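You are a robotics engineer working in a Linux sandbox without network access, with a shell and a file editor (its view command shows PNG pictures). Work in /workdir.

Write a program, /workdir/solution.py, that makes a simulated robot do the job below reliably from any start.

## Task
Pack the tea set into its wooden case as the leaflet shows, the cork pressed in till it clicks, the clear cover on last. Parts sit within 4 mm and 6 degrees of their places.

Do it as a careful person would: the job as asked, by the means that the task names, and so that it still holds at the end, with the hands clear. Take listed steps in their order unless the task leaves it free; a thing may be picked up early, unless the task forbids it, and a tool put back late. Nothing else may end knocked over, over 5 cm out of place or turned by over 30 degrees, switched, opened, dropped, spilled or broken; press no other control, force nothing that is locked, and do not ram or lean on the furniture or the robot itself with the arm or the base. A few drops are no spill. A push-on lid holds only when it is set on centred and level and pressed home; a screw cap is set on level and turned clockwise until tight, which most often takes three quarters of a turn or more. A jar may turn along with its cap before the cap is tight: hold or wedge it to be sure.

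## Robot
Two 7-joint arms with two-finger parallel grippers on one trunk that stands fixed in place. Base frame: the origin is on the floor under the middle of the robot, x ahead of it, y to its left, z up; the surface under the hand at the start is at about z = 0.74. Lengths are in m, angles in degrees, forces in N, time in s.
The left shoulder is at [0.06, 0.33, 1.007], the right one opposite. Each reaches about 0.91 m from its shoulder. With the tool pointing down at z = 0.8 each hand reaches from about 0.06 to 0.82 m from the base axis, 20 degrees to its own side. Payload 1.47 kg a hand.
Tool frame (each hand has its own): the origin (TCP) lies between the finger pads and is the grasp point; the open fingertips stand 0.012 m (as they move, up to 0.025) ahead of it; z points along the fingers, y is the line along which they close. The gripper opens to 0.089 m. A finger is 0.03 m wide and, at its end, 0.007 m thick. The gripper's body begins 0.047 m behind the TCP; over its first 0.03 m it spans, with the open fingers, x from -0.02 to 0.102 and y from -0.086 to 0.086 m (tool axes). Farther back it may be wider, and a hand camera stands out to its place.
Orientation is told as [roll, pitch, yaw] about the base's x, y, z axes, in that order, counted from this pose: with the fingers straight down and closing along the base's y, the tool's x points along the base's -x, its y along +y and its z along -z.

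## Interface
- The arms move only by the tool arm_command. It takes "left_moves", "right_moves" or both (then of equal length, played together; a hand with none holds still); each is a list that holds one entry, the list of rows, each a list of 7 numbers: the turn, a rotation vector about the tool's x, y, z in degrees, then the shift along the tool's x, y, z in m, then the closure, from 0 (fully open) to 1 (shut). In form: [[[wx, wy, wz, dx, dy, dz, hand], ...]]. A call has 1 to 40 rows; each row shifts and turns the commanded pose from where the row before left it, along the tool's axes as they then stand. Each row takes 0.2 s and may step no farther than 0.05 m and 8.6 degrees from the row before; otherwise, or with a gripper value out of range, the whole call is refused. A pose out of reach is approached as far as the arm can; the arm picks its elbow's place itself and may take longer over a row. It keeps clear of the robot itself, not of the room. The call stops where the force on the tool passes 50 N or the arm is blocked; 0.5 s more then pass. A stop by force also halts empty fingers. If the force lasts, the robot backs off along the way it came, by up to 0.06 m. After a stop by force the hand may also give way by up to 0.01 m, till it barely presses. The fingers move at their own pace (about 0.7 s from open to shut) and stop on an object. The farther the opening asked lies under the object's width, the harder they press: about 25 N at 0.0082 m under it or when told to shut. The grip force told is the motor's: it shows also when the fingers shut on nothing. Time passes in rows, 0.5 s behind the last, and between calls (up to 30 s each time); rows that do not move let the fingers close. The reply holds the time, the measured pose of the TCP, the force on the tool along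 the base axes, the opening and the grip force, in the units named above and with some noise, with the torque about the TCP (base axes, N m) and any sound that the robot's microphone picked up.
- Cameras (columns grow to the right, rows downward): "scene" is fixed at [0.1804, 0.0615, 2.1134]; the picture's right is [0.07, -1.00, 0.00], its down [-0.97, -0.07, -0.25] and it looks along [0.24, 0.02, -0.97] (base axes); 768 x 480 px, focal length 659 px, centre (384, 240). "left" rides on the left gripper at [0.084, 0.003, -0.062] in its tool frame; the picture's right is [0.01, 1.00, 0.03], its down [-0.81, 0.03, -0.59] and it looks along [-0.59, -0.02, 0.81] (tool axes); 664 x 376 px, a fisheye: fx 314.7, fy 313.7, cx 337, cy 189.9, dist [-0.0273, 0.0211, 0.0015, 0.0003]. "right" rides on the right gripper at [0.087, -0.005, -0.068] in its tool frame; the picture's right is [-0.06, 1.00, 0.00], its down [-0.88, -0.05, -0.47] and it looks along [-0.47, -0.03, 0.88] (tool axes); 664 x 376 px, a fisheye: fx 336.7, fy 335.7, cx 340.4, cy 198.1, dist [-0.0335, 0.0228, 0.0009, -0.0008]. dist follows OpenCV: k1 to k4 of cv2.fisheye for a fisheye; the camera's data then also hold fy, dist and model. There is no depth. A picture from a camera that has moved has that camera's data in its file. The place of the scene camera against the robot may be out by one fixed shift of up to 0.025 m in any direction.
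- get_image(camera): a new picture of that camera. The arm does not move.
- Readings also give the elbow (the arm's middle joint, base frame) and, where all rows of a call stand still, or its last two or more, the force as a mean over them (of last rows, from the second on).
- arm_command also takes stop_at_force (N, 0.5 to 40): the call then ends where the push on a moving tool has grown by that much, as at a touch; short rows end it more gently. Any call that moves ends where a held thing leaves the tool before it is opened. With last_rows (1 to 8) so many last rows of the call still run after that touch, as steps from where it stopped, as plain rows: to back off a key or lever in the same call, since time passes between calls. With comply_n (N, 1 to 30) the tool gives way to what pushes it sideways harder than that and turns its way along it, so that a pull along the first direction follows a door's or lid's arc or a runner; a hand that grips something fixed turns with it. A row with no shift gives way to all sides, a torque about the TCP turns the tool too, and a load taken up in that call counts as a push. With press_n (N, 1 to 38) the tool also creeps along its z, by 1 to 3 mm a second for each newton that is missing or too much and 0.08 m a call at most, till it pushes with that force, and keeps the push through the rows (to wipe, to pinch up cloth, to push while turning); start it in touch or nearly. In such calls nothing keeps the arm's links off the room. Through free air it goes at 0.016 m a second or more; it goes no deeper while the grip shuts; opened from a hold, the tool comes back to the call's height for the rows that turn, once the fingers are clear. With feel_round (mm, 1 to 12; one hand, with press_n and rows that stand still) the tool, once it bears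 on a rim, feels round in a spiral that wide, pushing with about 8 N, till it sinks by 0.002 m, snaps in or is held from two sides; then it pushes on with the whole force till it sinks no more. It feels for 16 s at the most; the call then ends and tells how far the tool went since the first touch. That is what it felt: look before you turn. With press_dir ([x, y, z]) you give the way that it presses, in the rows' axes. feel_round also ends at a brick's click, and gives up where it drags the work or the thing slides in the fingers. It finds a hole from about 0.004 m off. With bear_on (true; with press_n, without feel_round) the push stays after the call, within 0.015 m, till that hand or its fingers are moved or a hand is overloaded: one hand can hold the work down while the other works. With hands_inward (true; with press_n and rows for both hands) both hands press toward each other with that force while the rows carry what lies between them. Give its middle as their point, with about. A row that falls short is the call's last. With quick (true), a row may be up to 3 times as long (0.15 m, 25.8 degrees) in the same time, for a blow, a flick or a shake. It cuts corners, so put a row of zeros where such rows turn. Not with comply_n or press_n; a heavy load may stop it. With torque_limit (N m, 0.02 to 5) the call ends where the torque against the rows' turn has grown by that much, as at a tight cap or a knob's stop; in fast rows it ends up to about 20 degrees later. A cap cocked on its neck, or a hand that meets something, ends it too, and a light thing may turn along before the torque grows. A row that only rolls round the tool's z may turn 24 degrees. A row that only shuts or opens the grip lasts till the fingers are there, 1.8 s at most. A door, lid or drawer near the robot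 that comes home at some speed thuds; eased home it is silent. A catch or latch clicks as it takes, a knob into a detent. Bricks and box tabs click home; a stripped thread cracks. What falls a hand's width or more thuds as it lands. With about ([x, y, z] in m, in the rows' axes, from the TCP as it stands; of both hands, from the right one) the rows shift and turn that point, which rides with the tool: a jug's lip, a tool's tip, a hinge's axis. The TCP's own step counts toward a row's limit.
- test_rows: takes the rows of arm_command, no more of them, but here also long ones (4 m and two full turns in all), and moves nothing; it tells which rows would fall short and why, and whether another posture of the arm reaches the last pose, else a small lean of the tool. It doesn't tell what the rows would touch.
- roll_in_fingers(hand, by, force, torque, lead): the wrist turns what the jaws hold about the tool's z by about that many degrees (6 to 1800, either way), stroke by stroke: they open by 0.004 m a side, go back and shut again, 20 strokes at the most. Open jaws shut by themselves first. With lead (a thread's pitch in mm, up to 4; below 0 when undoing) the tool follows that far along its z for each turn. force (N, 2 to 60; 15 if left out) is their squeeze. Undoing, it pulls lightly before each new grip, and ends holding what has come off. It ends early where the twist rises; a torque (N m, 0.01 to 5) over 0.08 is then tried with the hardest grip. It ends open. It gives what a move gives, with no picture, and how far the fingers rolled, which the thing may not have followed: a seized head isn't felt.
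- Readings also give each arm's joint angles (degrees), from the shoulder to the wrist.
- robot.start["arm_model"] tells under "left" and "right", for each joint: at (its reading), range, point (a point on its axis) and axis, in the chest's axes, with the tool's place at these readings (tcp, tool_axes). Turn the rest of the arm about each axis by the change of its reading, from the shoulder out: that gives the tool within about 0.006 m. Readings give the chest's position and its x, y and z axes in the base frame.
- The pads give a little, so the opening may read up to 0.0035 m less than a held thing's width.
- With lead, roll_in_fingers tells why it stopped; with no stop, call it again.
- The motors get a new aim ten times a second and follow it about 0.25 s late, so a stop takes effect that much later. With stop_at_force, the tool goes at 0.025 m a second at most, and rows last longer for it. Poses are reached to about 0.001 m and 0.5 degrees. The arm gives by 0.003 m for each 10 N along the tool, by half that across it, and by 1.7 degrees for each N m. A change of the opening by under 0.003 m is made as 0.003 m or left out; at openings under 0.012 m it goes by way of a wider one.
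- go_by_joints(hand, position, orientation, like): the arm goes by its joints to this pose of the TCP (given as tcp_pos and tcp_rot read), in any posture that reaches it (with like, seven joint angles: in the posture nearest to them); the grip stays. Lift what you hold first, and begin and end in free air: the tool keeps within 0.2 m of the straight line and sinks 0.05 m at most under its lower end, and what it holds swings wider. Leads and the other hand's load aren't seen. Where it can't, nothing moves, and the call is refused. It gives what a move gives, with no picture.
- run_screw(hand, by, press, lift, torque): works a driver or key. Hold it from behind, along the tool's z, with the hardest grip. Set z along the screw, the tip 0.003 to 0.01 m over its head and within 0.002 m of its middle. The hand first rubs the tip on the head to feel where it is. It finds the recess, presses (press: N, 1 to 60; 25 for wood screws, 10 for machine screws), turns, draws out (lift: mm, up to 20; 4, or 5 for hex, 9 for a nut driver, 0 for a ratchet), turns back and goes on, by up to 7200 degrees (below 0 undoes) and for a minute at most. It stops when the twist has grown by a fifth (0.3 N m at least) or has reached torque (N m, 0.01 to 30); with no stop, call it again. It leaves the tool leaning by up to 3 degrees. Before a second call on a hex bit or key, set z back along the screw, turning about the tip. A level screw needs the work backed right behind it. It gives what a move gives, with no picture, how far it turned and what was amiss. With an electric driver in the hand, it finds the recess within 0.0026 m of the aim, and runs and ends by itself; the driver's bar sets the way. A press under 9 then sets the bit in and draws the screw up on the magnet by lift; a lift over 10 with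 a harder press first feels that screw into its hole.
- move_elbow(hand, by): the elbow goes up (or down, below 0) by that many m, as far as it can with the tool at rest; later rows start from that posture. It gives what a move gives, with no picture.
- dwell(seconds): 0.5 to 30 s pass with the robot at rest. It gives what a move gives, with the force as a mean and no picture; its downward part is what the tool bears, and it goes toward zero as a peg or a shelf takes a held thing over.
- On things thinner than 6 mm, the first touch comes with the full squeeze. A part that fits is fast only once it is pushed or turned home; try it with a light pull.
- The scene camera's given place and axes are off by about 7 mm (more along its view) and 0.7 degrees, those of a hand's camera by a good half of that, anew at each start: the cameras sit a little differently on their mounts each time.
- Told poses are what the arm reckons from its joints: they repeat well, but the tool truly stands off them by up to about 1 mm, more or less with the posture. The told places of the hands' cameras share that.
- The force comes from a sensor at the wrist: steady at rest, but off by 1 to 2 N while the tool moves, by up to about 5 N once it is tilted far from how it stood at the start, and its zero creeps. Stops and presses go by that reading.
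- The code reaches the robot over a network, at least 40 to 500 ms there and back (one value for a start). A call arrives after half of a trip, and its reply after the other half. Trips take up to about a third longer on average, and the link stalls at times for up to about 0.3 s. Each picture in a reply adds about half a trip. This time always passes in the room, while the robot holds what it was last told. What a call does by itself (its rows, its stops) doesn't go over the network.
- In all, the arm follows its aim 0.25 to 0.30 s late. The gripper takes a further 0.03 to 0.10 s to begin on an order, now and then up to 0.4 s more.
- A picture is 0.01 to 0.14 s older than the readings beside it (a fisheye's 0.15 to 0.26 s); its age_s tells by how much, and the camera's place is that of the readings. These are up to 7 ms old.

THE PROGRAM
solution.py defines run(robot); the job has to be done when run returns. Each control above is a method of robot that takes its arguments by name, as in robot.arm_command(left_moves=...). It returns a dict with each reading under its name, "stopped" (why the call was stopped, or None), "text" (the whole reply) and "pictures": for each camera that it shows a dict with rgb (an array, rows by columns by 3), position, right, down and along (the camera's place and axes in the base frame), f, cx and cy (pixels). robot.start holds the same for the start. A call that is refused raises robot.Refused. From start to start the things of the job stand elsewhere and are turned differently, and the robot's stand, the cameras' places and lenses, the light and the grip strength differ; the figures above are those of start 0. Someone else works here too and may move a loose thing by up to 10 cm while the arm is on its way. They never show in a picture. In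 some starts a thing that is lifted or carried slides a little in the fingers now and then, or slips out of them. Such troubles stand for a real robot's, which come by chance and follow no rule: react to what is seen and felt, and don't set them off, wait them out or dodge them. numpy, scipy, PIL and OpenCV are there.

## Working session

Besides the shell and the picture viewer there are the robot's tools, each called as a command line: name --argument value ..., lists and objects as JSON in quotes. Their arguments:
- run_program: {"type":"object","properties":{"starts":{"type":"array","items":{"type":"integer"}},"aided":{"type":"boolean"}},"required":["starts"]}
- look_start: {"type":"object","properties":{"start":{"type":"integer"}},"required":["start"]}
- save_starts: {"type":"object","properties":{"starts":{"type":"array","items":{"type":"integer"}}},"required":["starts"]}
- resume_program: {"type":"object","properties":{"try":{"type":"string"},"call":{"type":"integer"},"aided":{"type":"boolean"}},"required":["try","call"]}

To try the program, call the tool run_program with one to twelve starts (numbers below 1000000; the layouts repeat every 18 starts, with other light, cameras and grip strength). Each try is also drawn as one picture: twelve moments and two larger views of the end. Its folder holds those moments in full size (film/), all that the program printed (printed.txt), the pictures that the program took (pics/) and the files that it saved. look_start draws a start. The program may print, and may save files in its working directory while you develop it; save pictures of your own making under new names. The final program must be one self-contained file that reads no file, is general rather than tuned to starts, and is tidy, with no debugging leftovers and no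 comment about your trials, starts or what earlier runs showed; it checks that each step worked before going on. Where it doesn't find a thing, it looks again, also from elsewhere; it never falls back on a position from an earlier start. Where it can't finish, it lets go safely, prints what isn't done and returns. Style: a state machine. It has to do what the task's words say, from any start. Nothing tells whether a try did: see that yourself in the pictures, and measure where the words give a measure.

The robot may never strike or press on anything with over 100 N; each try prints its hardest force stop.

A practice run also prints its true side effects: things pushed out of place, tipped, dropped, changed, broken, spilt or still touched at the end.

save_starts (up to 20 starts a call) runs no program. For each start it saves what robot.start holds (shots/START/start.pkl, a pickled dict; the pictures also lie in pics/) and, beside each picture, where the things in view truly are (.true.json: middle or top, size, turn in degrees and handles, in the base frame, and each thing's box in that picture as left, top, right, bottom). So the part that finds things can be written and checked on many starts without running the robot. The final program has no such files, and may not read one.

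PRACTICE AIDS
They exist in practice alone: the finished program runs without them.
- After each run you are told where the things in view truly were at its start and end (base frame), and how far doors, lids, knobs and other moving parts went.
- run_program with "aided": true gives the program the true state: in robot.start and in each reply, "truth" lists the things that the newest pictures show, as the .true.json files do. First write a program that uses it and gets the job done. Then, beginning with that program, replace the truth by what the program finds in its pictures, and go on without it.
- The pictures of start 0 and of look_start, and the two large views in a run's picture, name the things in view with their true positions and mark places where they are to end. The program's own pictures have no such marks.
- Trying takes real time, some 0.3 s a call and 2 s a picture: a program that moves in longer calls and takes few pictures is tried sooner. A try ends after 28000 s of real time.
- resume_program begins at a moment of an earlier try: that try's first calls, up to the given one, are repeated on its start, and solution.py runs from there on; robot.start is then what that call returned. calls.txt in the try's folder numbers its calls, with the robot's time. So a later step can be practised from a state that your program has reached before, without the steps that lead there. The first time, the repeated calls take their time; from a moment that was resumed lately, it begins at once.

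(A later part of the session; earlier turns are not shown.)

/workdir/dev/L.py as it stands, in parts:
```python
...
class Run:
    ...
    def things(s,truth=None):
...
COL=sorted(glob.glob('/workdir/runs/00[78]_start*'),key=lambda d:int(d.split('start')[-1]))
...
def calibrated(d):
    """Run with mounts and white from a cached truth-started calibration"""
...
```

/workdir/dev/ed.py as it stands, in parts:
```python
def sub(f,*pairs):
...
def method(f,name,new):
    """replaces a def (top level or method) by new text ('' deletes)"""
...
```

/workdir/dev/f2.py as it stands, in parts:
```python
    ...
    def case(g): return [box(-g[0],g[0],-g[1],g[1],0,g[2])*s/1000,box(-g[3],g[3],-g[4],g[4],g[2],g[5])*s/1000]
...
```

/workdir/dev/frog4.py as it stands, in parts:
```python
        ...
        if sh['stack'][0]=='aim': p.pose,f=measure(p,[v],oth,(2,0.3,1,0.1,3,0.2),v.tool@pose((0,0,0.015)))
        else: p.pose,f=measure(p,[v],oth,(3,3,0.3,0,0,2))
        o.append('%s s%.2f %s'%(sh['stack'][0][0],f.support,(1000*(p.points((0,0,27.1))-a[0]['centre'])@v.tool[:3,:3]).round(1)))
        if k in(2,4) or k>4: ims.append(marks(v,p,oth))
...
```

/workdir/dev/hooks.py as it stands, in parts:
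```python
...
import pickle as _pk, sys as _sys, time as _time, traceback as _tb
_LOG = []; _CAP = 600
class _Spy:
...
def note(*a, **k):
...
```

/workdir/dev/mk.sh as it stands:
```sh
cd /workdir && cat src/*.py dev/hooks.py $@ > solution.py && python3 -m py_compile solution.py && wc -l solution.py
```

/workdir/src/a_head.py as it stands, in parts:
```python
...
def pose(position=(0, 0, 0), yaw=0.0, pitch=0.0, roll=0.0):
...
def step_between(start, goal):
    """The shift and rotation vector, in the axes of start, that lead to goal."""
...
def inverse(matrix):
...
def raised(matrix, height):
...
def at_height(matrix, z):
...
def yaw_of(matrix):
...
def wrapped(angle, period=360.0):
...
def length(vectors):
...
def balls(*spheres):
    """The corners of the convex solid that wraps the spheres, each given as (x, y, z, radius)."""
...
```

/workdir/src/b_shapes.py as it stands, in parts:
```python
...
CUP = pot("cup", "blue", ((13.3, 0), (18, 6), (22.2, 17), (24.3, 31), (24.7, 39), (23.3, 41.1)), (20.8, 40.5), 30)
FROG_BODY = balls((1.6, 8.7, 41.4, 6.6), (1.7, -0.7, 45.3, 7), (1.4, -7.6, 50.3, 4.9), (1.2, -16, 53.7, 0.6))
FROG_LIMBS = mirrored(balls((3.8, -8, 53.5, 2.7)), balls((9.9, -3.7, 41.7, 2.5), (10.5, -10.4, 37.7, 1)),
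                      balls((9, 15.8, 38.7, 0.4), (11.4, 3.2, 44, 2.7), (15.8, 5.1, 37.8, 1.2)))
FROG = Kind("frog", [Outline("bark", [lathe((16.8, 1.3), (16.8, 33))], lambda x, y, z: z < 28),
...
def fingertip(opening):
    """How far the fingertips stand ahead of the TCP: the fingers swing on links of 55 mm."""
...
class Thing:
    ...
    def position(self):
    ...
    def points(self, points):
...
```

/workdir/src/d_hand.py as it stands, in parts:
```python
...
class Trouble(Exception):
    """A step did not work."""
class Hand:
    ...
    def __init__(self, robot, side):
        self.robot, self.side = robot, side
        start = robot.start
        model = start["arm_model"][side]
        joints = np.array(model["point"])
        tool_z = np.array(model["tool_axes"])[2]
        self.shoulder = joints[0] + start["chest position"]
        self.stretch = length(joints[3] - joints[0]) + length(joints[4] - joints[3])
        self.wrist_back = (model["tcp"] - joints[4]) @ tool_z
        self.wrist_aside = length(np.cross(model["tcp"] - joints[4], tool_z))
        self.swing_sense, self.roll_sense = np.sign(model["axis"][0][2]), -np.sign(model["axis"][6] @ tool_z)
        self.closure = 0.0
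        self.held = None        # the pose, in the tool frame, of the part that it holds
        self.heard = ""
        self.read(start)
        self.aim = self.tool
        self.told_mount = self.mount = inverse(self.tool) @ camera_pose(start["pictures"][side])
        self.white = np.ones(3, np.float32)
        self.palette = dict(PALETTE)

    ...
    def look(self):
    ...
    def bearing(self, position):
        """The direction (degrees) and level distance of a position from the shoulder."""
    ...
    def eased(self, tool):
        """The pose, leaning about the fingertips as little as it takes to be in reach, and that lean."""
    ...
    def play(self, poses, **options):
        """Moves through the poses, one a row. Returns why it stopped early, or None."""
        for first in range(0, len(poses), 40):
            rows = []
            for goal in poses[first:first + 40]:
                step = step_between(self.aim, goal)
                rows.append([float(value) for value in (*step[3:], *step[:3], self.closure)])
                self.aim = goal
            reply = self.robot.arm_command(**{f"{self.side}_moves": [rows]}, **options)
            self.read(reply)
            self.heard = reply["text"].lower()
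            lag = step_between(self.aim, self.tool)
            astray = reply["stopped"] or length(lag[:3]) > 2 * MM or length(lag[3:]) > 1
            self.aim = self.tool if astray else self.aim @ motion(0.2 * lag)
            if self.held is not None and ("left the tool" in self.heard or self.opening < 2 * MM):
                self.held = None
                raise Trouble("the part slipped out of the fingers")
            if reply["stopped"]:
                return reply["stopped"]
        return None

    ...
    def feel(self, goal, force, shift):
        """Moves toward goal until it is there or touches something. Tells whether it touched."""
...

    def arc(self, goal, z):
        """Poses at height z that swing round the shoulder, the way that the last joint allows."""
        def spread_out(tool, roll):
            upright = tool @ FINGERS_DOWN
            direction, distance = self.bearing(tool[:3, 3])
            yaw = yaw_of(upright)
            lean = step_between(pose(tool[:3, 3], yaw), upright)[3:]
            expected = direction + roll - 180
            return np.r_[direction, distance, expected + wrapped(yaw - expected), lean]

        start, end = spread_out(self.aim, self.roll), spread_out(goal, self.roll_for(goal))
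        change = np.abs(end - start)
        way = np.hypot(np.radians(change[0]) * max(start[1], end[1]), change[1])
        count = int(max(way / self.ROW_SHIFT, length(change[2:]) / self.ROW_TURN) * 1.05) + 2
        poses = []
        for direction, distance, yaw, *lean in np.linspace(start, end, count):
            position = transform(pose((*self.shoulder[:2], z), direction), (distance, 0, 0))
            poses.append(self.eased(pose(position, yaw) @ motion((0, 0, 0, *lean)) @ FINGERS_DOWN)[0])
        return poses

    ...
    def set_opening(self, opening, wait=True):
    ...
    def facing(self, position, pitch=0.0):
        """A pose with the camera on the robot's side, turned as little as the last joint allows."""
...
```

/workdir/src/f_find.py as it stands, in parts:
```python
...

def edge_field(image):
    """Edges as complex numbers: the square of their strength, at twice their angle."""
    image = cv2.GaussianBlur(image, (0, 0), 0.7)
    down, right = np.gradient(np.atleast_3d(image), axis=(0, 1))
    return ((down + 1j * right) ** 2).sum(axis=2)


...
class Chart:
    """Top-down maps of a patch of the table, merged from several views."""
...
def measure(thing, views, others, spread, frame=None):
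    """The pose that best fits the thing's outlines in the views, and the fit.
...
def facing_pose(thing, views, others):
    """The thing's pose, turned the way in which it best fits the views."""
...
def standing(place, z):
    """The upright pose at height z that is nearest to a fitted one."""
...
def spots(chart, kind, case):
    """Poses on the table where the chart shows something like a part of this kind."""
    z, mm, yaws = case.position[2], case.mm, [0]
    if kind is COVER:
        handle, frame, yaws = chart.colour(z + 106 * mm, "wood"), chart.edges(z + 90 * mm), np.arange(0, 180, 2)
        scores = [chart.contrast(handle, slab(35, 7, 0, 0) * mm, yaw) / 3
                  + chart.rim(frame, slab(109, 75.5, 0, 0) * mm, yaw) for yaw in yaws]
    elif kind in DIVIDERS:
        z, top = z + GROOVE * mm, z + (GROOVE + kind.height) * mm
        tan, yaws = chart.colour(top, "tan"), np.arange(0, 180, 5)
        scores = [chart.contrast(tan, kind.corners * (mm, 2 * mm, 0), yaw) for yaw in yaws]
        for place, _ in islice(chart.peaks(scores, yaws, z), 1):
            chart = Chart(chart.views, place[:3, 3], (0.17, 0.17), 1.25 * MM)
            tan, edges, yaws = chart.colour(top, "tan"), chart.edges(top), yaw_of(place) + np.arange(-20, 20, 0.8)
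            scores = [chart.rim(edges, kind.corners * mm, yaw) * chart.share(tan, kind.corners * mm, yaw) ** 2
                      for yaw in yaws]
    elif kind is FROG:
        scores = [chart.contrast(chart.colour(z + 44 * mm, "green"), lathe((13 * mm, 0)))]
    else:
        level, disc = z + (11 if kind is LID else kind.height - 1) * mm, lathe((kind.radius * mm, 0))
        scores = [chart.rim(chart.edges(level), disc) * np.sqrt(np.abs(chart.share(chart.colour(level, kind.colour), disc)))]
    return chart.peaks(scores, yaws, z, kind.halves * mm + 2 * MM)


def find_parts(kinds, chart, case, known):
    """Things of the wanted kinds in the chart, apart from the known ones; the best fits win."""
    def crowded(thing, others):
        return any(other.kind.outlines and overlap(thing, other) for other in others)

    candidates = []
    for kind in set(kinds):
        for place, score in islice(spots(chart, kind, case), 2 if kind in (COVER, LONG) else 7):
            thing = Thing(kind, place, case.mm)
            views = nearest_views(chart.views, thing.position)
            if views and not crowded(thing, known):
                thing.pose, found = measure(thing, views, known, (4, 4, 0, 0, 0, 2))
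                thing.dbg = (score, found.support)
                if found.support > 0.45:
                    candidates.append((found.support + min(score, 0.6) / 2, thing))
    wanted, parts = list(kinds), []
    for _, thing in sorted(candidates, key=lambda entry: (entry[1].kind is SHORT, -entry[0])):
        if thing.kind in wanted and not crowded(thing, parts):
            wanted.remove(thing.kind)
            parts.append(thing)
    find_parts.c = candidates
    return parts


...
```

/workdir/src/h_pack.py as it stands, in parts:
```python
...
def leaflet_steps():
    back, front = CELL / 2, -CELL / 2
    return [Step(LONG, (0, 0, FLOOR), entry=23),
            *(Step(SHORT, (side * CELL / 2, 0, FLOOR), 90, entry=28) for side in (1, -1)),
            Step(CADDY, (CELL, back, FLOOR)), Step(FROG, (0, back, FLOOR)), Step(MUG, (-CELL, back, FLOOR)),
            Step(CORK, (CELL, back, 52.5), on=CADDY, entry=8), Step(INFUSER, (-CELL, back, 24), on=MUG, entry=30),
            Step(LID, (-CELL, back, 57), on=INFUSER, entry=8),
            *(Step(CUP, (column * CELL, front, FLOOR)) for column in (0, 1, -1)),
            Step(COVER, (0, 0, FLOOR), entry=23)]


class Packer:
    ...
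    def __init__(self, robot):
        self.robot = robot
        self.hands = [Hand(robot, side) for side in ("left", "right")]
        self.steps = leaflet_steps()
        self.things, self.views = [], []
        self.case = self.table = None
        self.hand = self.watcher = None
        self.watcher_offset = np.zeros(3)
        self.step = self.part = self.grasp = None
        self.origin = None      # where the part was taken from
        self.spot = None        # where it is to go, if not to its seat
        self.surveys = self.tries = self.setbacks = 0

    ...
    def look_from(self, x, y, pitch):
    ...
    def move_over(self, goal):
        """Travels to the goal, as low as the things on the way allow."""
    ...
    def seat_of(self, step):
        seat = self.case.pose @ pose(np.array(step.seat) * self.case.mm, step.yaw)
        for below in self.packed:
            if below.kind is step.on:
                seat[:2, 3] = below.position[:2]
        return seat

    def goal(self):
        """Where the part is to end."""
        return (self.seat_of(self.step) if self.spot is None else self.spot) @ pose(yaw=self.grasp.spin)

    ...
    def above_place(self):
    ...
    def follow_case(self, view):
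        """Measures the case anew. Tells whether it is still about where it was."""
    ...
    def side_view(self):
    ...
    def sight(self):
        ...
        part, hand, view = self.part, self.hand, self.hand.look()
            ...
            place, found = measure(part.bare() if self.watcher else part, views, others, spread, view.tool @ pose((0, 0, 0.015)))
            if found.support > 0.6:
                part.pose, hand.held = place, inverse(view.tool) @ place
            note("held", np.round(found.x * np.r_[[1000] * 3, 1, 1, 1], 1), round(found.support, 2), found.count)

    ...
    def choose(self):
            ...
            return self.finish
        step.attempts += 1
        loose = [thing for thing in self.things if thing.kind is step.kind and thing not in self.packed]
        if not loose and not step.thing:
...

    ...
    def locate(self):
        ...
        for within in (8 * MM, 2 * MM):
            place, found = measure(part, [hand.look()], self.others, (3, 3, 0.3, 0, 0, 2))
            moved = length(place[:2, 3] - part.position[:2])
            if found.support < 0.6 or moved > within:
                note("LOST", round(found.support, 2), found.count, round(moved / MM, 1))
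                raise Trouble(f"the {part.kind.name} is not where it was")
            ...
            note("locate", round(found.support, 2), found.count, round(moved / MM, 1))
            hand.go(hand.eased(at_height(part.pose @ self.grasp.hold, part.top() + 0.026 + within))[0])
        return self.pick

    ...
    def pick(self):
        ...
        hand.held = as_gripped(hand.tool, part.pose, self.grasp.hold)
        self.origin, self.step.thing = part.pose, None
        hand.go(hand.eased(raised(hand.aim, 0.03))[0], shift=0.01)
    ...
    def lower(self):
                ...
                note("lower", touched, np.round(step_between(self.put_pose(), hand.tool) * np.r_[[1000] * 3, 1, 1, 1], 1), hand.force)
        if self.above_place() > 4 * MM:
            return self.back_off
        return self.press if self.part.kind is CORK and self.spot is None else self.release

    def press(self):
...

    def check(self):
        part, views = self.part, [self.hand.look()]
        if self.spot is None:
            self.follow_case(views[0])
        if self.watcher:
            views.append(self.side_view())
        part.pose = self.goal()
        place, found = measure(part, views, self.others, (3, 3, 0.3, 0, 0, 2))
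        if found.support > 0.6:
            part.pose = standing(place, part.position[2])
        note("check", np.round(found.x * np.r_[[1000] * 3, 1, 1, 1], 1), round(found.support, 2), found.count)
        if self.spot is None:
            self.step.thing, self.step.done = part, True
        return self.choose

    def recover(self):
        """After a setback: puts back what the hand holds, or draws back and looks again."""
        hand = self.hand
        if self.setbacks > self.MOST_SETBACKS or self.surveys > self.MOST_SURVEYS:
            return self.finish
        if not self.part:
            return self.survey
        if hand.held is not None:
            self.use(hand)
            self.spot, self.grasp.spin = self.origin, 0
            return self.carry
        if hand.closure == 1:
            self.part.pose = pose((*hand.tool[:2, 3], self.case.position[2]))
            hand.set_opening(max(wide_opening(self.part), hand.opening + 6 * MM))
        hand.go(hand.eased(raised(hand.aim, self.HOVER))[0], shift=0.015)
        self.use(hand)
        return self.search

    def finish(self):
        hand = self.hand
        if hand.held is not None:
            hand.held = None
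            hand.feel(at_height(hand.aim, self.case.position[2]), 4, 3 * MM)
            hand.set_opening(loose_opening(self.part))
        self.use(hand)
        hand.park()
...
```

View /workdir/my/a.png

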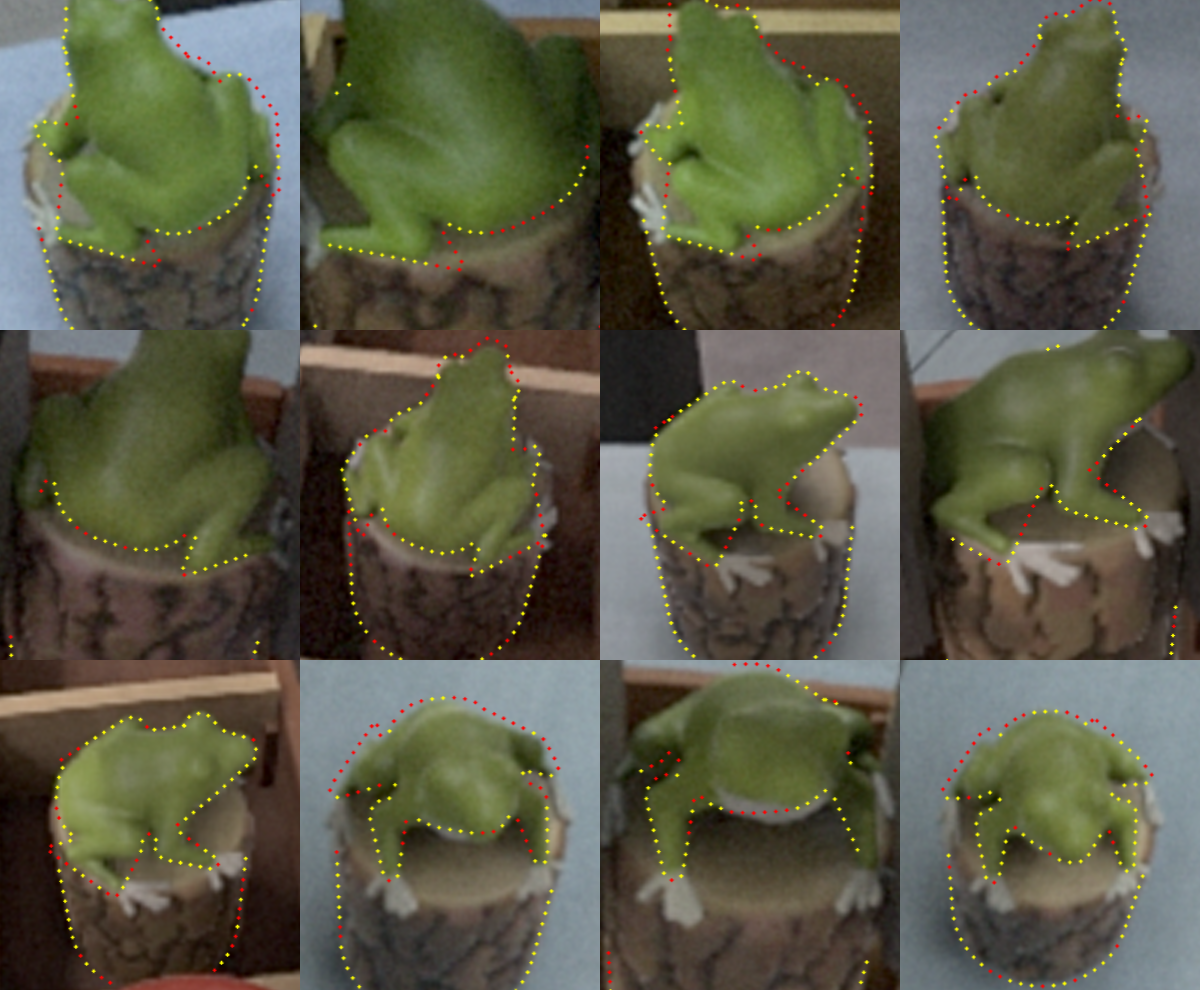

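```bash
cd /workdir/dev && python3 - <<'E'
from ed import *
sub('b_shapes','''balls((9, 15.8, 38.7, 0.4), (11.4, 3.2, 44, 2.7), (15.8, 5.1, 37.8, 1.2)))''','''balls((9, 14.8, 39, 1), (11.4, 3.2, 44, 2.7)), balls((9, 14.8, 39, 1), (15.3, 5.6, 37.8, 1)))''',
'balls((1.6, 8.7, 41.4, 6.6), (1.7, -0.7, 45.3, 7),','balls((1.6, 8.7, 41.4, 6.4), (1.5, -0.7, 45.3, 6.8),')
E
sed -i "s|        else: p.pose,f=measure(p,\[v\],oth,(3,3,0.3,0,0,2))|        else: p.pose=standing(p.pose,a[0]['foot_top_z'][0]);p.pose,f=measure(p,[v],oth,(3,3,0.3,0,0,2))|; s|o.append('%s s%.2f %s'%(sh\['stack'\]\[0\]\[0\],f.support,|o.append('%s y%.0f s%.2f %s'%(sh['stack'][0][0],wrapped(yaw_of(p.pose)-a[0]['yaw']),f.support,|" frog4.py; python3 frog4.py; python3 lg.py 016_start24 '' 330 600 | tail -20; cat st.py | head -30
```

```text
19 l y1 s0.75 [0.6 1.3 0. ] | l y0 s0.70 [ 0.   0.4 -0. ] | a y2 s0.66 [ 0.5 -0.6 -1.2] | a y2 s0.68 [ 1.  -0.1 -1.6] | c y2 s0.73 [-0.2 -0.5 -0.1]
22 l y0 s0.82 [-0.1  0.8  0.1] | l y1 s0.82 [-0.3  0.7  0.2] | a y2 s0.80 [ 0.5  0.7 -1.1] | a y2 s0.79 [ 0.7  0.3 -1.2] | c y0 s0.76 [ 0.3  0.6 -0. ]
23 l y1 s0.85 [ 0.2 -0.7  1.1] | l y2 s0.76 [-0.  -1.   1.2] | a y2 s0.66 [-1.2 -0.2  0.7] | a y2 s0.67 [-1.1 -0.7 -0.2] | c y0 s0.66 [-0.2 -1.1  0. ]
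24 l y-0 s0.71 [ 0.1 -0.6  0.1] | l y1 s0.62 [ 0.5 -0.8  0.2] | a y2 s0.70 [ 0.6  0.7 -1.7] | a y2 s0.67 [ 0.9  0.7 -3.9] | c y-0 s0.77 [ 1.  -0.6  0.2] | c y1 s0.72 [-0.8  0.1  0. ]
25 l y2 s0.74 [-1.2 -0.3  0.3] | l y1 s0.72 [-1.2 -0.4  0.3] | a y2 s0.70 [-0.   0.9 -0.6] | a y2 s0.64 [ 0.3  0.  -1.7] | c y1 s0.74 [-0.9  0.1  0.2]
3 l y1 s0.77 [-0.4 -0.6  0.2] | l y1 s0.73 [-0.2 -0.4  0.1] | a y2 s0.73 [-0.4 -0.6 -0.5] | a y2 s0.68 [ 0.7 -0.6 -1.9] | c y1 s0.67 [-0.1 -0.9 -0. ]
355 target case [-0.3 0 -0.3 0 0 0 ] 0.99 173  ERR 0.7 -0.1 0.5 0.4 0.0 0.0
355 check [-1. 0.3 0.4 0 0 0 ] 0.84 85  ERR 0.8 -0.1 -0.5 0.0 0.0 0.0
355 plan cup 2.5  
363 grip 50.6 [-0.1 -0.3 0.3]  
366 target case [-0.6 -0.8 0.2 0 0 0 ] 0.93 112  ERR 0.1 -0.9 0.5 0.4 0.0 0.0
366 held [-0.1 -0.1 0.9 0 -0.3 0 ] 0.9 102  ERR 0.0 -1.6 -0.4 0.0 0.7 0.0
368 target case [0.2 0.5 0.1 0 0 -0.1] 1.0 73  ERR 0.3 -0.4 0.5 0.4 0.0 0.0
368 held [-0.7 -0.1 0.6 0 -0.5 0 ] 0.8 93  ERR -0.5 -2.8 -1.2 0.0 1.1 0.0
371 lower True [0.1 0.5 0.7 -0.1 -0.1 0.4] [0 -0.2 0.3]  
374 target case [-0.1 -0.7 0.3 0 0 0.1] 0.89 138  ERR 0.2 -1.0 0.5 0.5 0.0 0.0
374 check [1. -0.6 0.4 0 0 0 ] 0.9 81  ERR 0.1 -1.4 -0.5 0.0 0.0 0.0
374 plan cover 0.8  
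382 grip 15.9 [-0.4 0.1 0.4]  
384 STOP 9 (right hand): the held thing left the tool; the commanded pose is now the carry  
384 TROUBLE carry the part slipped out of the fingers cover 
392 SEARCH 0  
424 found 15  
456 found 15  
488 found 15  
520 found 15  
"""python3 dev/st.py RUNGLOB : statistics of the notes by kind"""
from lg import *
from collections import defaultdict
S=defaultdict(list)
for d in sorted(sum((glob.glob('/workdir/runs/'+a+'*') for a in sys.argv[1].split(',')),[])):
    if not os.path.exists(d+'/log.pkl'): continue
    c=np.zeros(6)
    for n,t,x,err,name,e in notes(d):
        w=x.split()
        if w[:2]==['target','case'] and err is not None: c=err*(1,1,1,0,0,0)
        if w[0] in ('held','check','target') and '[' in x: S[w[0]+(' '+w[1] if w[0]=='target' else ''),name].append(np.r_[float(w[-2]),float(w[-1]),(err-c*(w[1]!='case') if err is not None else np.full(6,np.nan))])
        if w[0]=='locate': S[w[0],name].append(np.r_[float(w[1]),float(w[2]),(err if err is not None else np.full(6,np.nan))])
        if w[:2]==['lower','True']: S['touch',name].append(-float(re.findall(r'-?[\d.]+',x)[2]))
for k,v in sorted(S.items()):
    if len(sys.argv)>2 and not re.search(sys.argv[2],' '.join(k)): continue
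    v=np.array(v)
    if k[0]=='touch': print(*k,np.sort(v).round(1).tolist() if len(v)<14 else np.percentile(v,(0,10,50,90,100)).round(1));continue
    print('%-26s n%3d sup %.2f/%.2f cnt %3d'%(' '.join(k),len(v),v[:,0].min(),np.median(v[:,0]),v[:,1].min()),'xy rms %.1f max %.1f'%(np.sqrt(np.nanmean(length(v[:,2:4])**2)),np.nanmax(length(v[:,2:4]))),'z %.1f %.1f %.1f'%tuple(np.nanpercentile(v[:,4],(0,50,100))),'tilt err %.1f true %.0f'%(np.nanmax(abs(v[:,6]-v[:,7])),np.nanmax(v[:,7])))
```

```bash
cd /workdir/dev && cp -r ../src src_017 && python3 - <<'E'
from ed import *
sub('d_hand','''            self.heard = reply["text"].lower()
''','''            self.clicked |= any(sound in reply["text"] for sound in ("snap", "click"))
''','"left the tool" in self.heard','"left the tool" in reply["text"]','self.heard = ""','self.clicked = False    # whether something was heard to snap in',
'''    def arc(self''','''    def push(self, force):
        """Bears on what the fingers touch, giving way sideways; the force stays until the next push."""
        self.play([self.aim] * 10, press_n=force, comply_n=2)

    def arc(self''')
sub('f_find','''                thing.pose, found = measure(thing, views, known, (4, 4, 0, 0, 0, 2))
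''','''                if kind is FROG:
                    thing.pose = facing_pose(thing, views, known)
                thing.pose, found = measure(thing, views, known, (4, 4, 0, 0, 0, 2))
''')
sub('h_pack','(-CELL, back, 57)','(-CELL, back, 58)',
'''                seat[:2, 3] = below.position[:2]
''','''                seat[:2, 3] += (1 if step.kind is CORK else 0.6) * (below.position - seat[:3, 3])[:2]
''',
'''        if self.above_place() > 4 * MM:
            return self.back_off
        return self.press if self.part.kind is CORK and self.spot is None else self.release
''','''        return self.back_off if self.above_place() > (4 if self.step.entry else 10) * MM else self.release
''',
'''        step.attempts += 1
''','''        if step.kind is COVER and not step.thing and not self.reviewed:
            return self.review
        step.attempts += 1
        self.reviewed = False
''',
'''        self.surveys = self.tries''','''        self.reviewed = False
        self.surveys = self.tries''',
'''            place, found = measure(part, [hand.look()], self.others, (3, 3, 0.3, 0, 0, 2))
            moved = length(place[:2, 3] - part.position[:2])
            if found.support < 0.6 or moved > within:
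''','''            views, expected = [hand.look()], part.pose
            if part.kind is FROG:
                part.pose = facing_pose(part, views, self.others)
            place, found = measure(part, views, self.others, STANDING)
            moved = length((place - expected)[:2, 3])
            if found.support < GOOD_FIT or moved > within:
''',
'''            hand.go(hand.eased(at_height(part.pose @''','''            if abs(yaw_of(inverse(expected) @ place)) > 8:
                return self.choose
            hand.go(hand.eased(at_height(part.pose @''',
'self.origin, self.step.thing = part.pose, None','self.origin, self.step.thing, hand.clicked = part.pose, None, False',
'''            if found.support > 0.6:
                part.pose, hand.held''','''            if found.support > GOOD_FIT:
                part.pose, hand.held''',
'''    def goal(self):''','''    def misfit(self, step):
        """How far the step's part is from its seat, as a share of what is allowed."""
        miss = step_between(self.seat_of(step), step.thing.pose)
        turn = abs(wrapped(miss[5], step.kind.period)) * (step.kind.period > 15)
        return max(length(miss[:2]) / (4 * MM), turn / 6)

    def goal(self):''')
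sub('f_find','''def edge_field(''','''GOOD_FIT = 0.55                     # the least share of an outline that has to show
STANDING = (3, 3, 0.3, 0, 0, 2)     # how far a standing thing may be from where it is expected


def edge_field(''')
method('h_pack','press','')
method('h_pack','check','''
    def check(self):
        """Measures where the part came to stand. One that is too far off is taken up again."""
        step, part, views = self.step, self.part, [self.hand.look()]
        if self.spot is None:
            self.follow_case(views[0])
        if self.watcher:
            views.append(self.side_view())
        part.pose = self.goal()
        place, found = measure(part, views, self.others, STANDING)
        if found.support < GOOD_FIT:
            raise Trouble(f"the {part.kind.name} does not stand where it was put")
        part.pose = standing(place, part.position[2])
        note("check", np.round(found.x * np.r_[[1000] * 3, 1, 1, 1], 1), round(found.support, 2), found.count)
        if self.spot is None:
            step.thing = part
            guided = part.kind in DIVIDERS or part.kind is COVER
            if self.misfit(step) < (0.85 if guided or step.attempts > 2 else 0.55):
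                if part.kind is CORK:
                    return self.press
                step.done = True
            else:
                note("MISFIT", self.misfit(step))
        return self.choose

    def press(self):
        """Pushes the cork home with the shut fingers, until it is heard to click."""
        hand, cork = self.hand, self.part
        top = pose(cork.points((0, 0, CORK.height)), yaw_of(hand.aim @ FINGERS_DOWN)) @ FINGERS_DOWN
        over = hand.eased(raised(top, fingertip(0) + 8 * MM))[0]
        hand.set_opening(0)
        hand.go(over, shift=0.02)
        if not hand.feel(raised(over, -15 * MM), 4, 2 * MM):
            raise Trouble("the cork is not under the fingers")
        for force in (12, 24, 38, 38):
            if not hand.clicked:
                hand.push(force)
                note("press", force, np.round((hand.tool - over)[:3, 3] / MM, 1), hand.force, hand.clicked)
        hand.push(2)
        note("press", 2, np.round((hand.tool - over)[:3, 3] / MM, 1), hand.force, hand.clicked)
        hand.go(hand.eased(raised(over, 0.04))[0], shift=0.01)
        note("press up", np.round((hand.tool - over)[:3, 3] / MM, 1))
        hand.aim, self.step.done = hand.tool, hand.clicked
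        return self.choose

    def review(self):
        """Before the cover goes on, checks that everything still sits in its place."""
        self.part = None
        self.use(min(self.hands, key=lambda hand: hand.bearing(self.case.position)[1] - 0.2 * (hand is self.hand)))
        self.hand.set_opening(FULL_OPENING, wait=False)
        views = [self.look_from(*self.case.points((x, 60, 0))[:2], 0) for x in (-50, 50)]
        self.follow_case(views[-1])
        for step in self.steps[:-1]:
            place, found = measure(step.thing, views, self.things, STANDING)
            if found.support > GOOD_FIT and found.count > 30:
                step.thing.pose = standing(place, step.thing.position[2])
            step.done = found.support > 0.3 and self.misfit(step) < 0.9
            note("review", step.kind.name, round(found.support, 2), found.count, round(self.misfit(step), 2), "" if step.done else "UNDONE")
        self.reviewed = True
        return self.choose
''')
E
sed -i 's/_CAP = 600/_CAP = 700/' hooks.py; sh mk.sh; cat > /tmp/t.py <<'E'
import sys;sys.path.insert(0,'/workdir/dev')
from L import *
for d in COL[:18]:
    r=calibrated(d);V=r.views('survey');t0=time.time();T=[t for t in r.things() if t.kind is FROG][0]
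    f=find_parts([FROG],Chart(V,r.case.position,(0.4,0.65),2.5*MM),r.case,[r.case])
    print(r.n,[(round(wrapped(yaw_of(x.pose)-yaw_of(T.pose))),round(1000*length(x.position-T.position),1),round(x.dbg[1],2)) for x in f],round(time.time()-t0),end='; ')
E
python3 /tmp/t.py | sed 's/np.float64//g'
```

```text
1591 solution.py
0 [(-2, (0.4), (0.77))] 4; 1 [(-1, (0.7), (0.76))] 5; 2 [(-3, (0.8), (0.8))] 5; 3 [(-1, (0.7), (0.78))] 8; 4 [(1, (0.7), (0.68))] 5; 5 [(-2, (1.3), (0.81))] 5; 6 [(0, (1.0), (0.82))] 8; 7 [(0, (1.4), (0.79))] 5; 8 [(1, (1.3), (0.8))] 5; 9 [(1, (1.1), (0.85))] 5; 10 [(0, (1.6), (0.84))] 7; 11 [(3, (1.5), (0.75))] 5; 12 [(-1, (1.2), (0.84))] 6; 14 [(0, (0.9), (0.8))] 5; 17 [(2, (1.5), (0.69))] 6; 
```

```bash
cd /workdir/dev && python3 - <<'E'
from ed import *
sub('h_pack','''        views = [self.look_from(*self.case.points((x, 60, 0))[:2], 0) for x in (-50, 50)]
''','''        views = []
        for x in (-50, 50):
            self.move_over(self.hand.facing(self.case.points((x, 10, 160))))
            views.append(self.hand.look())
''')
E
sh mk.sh
```

```text
1594 solution.py
```

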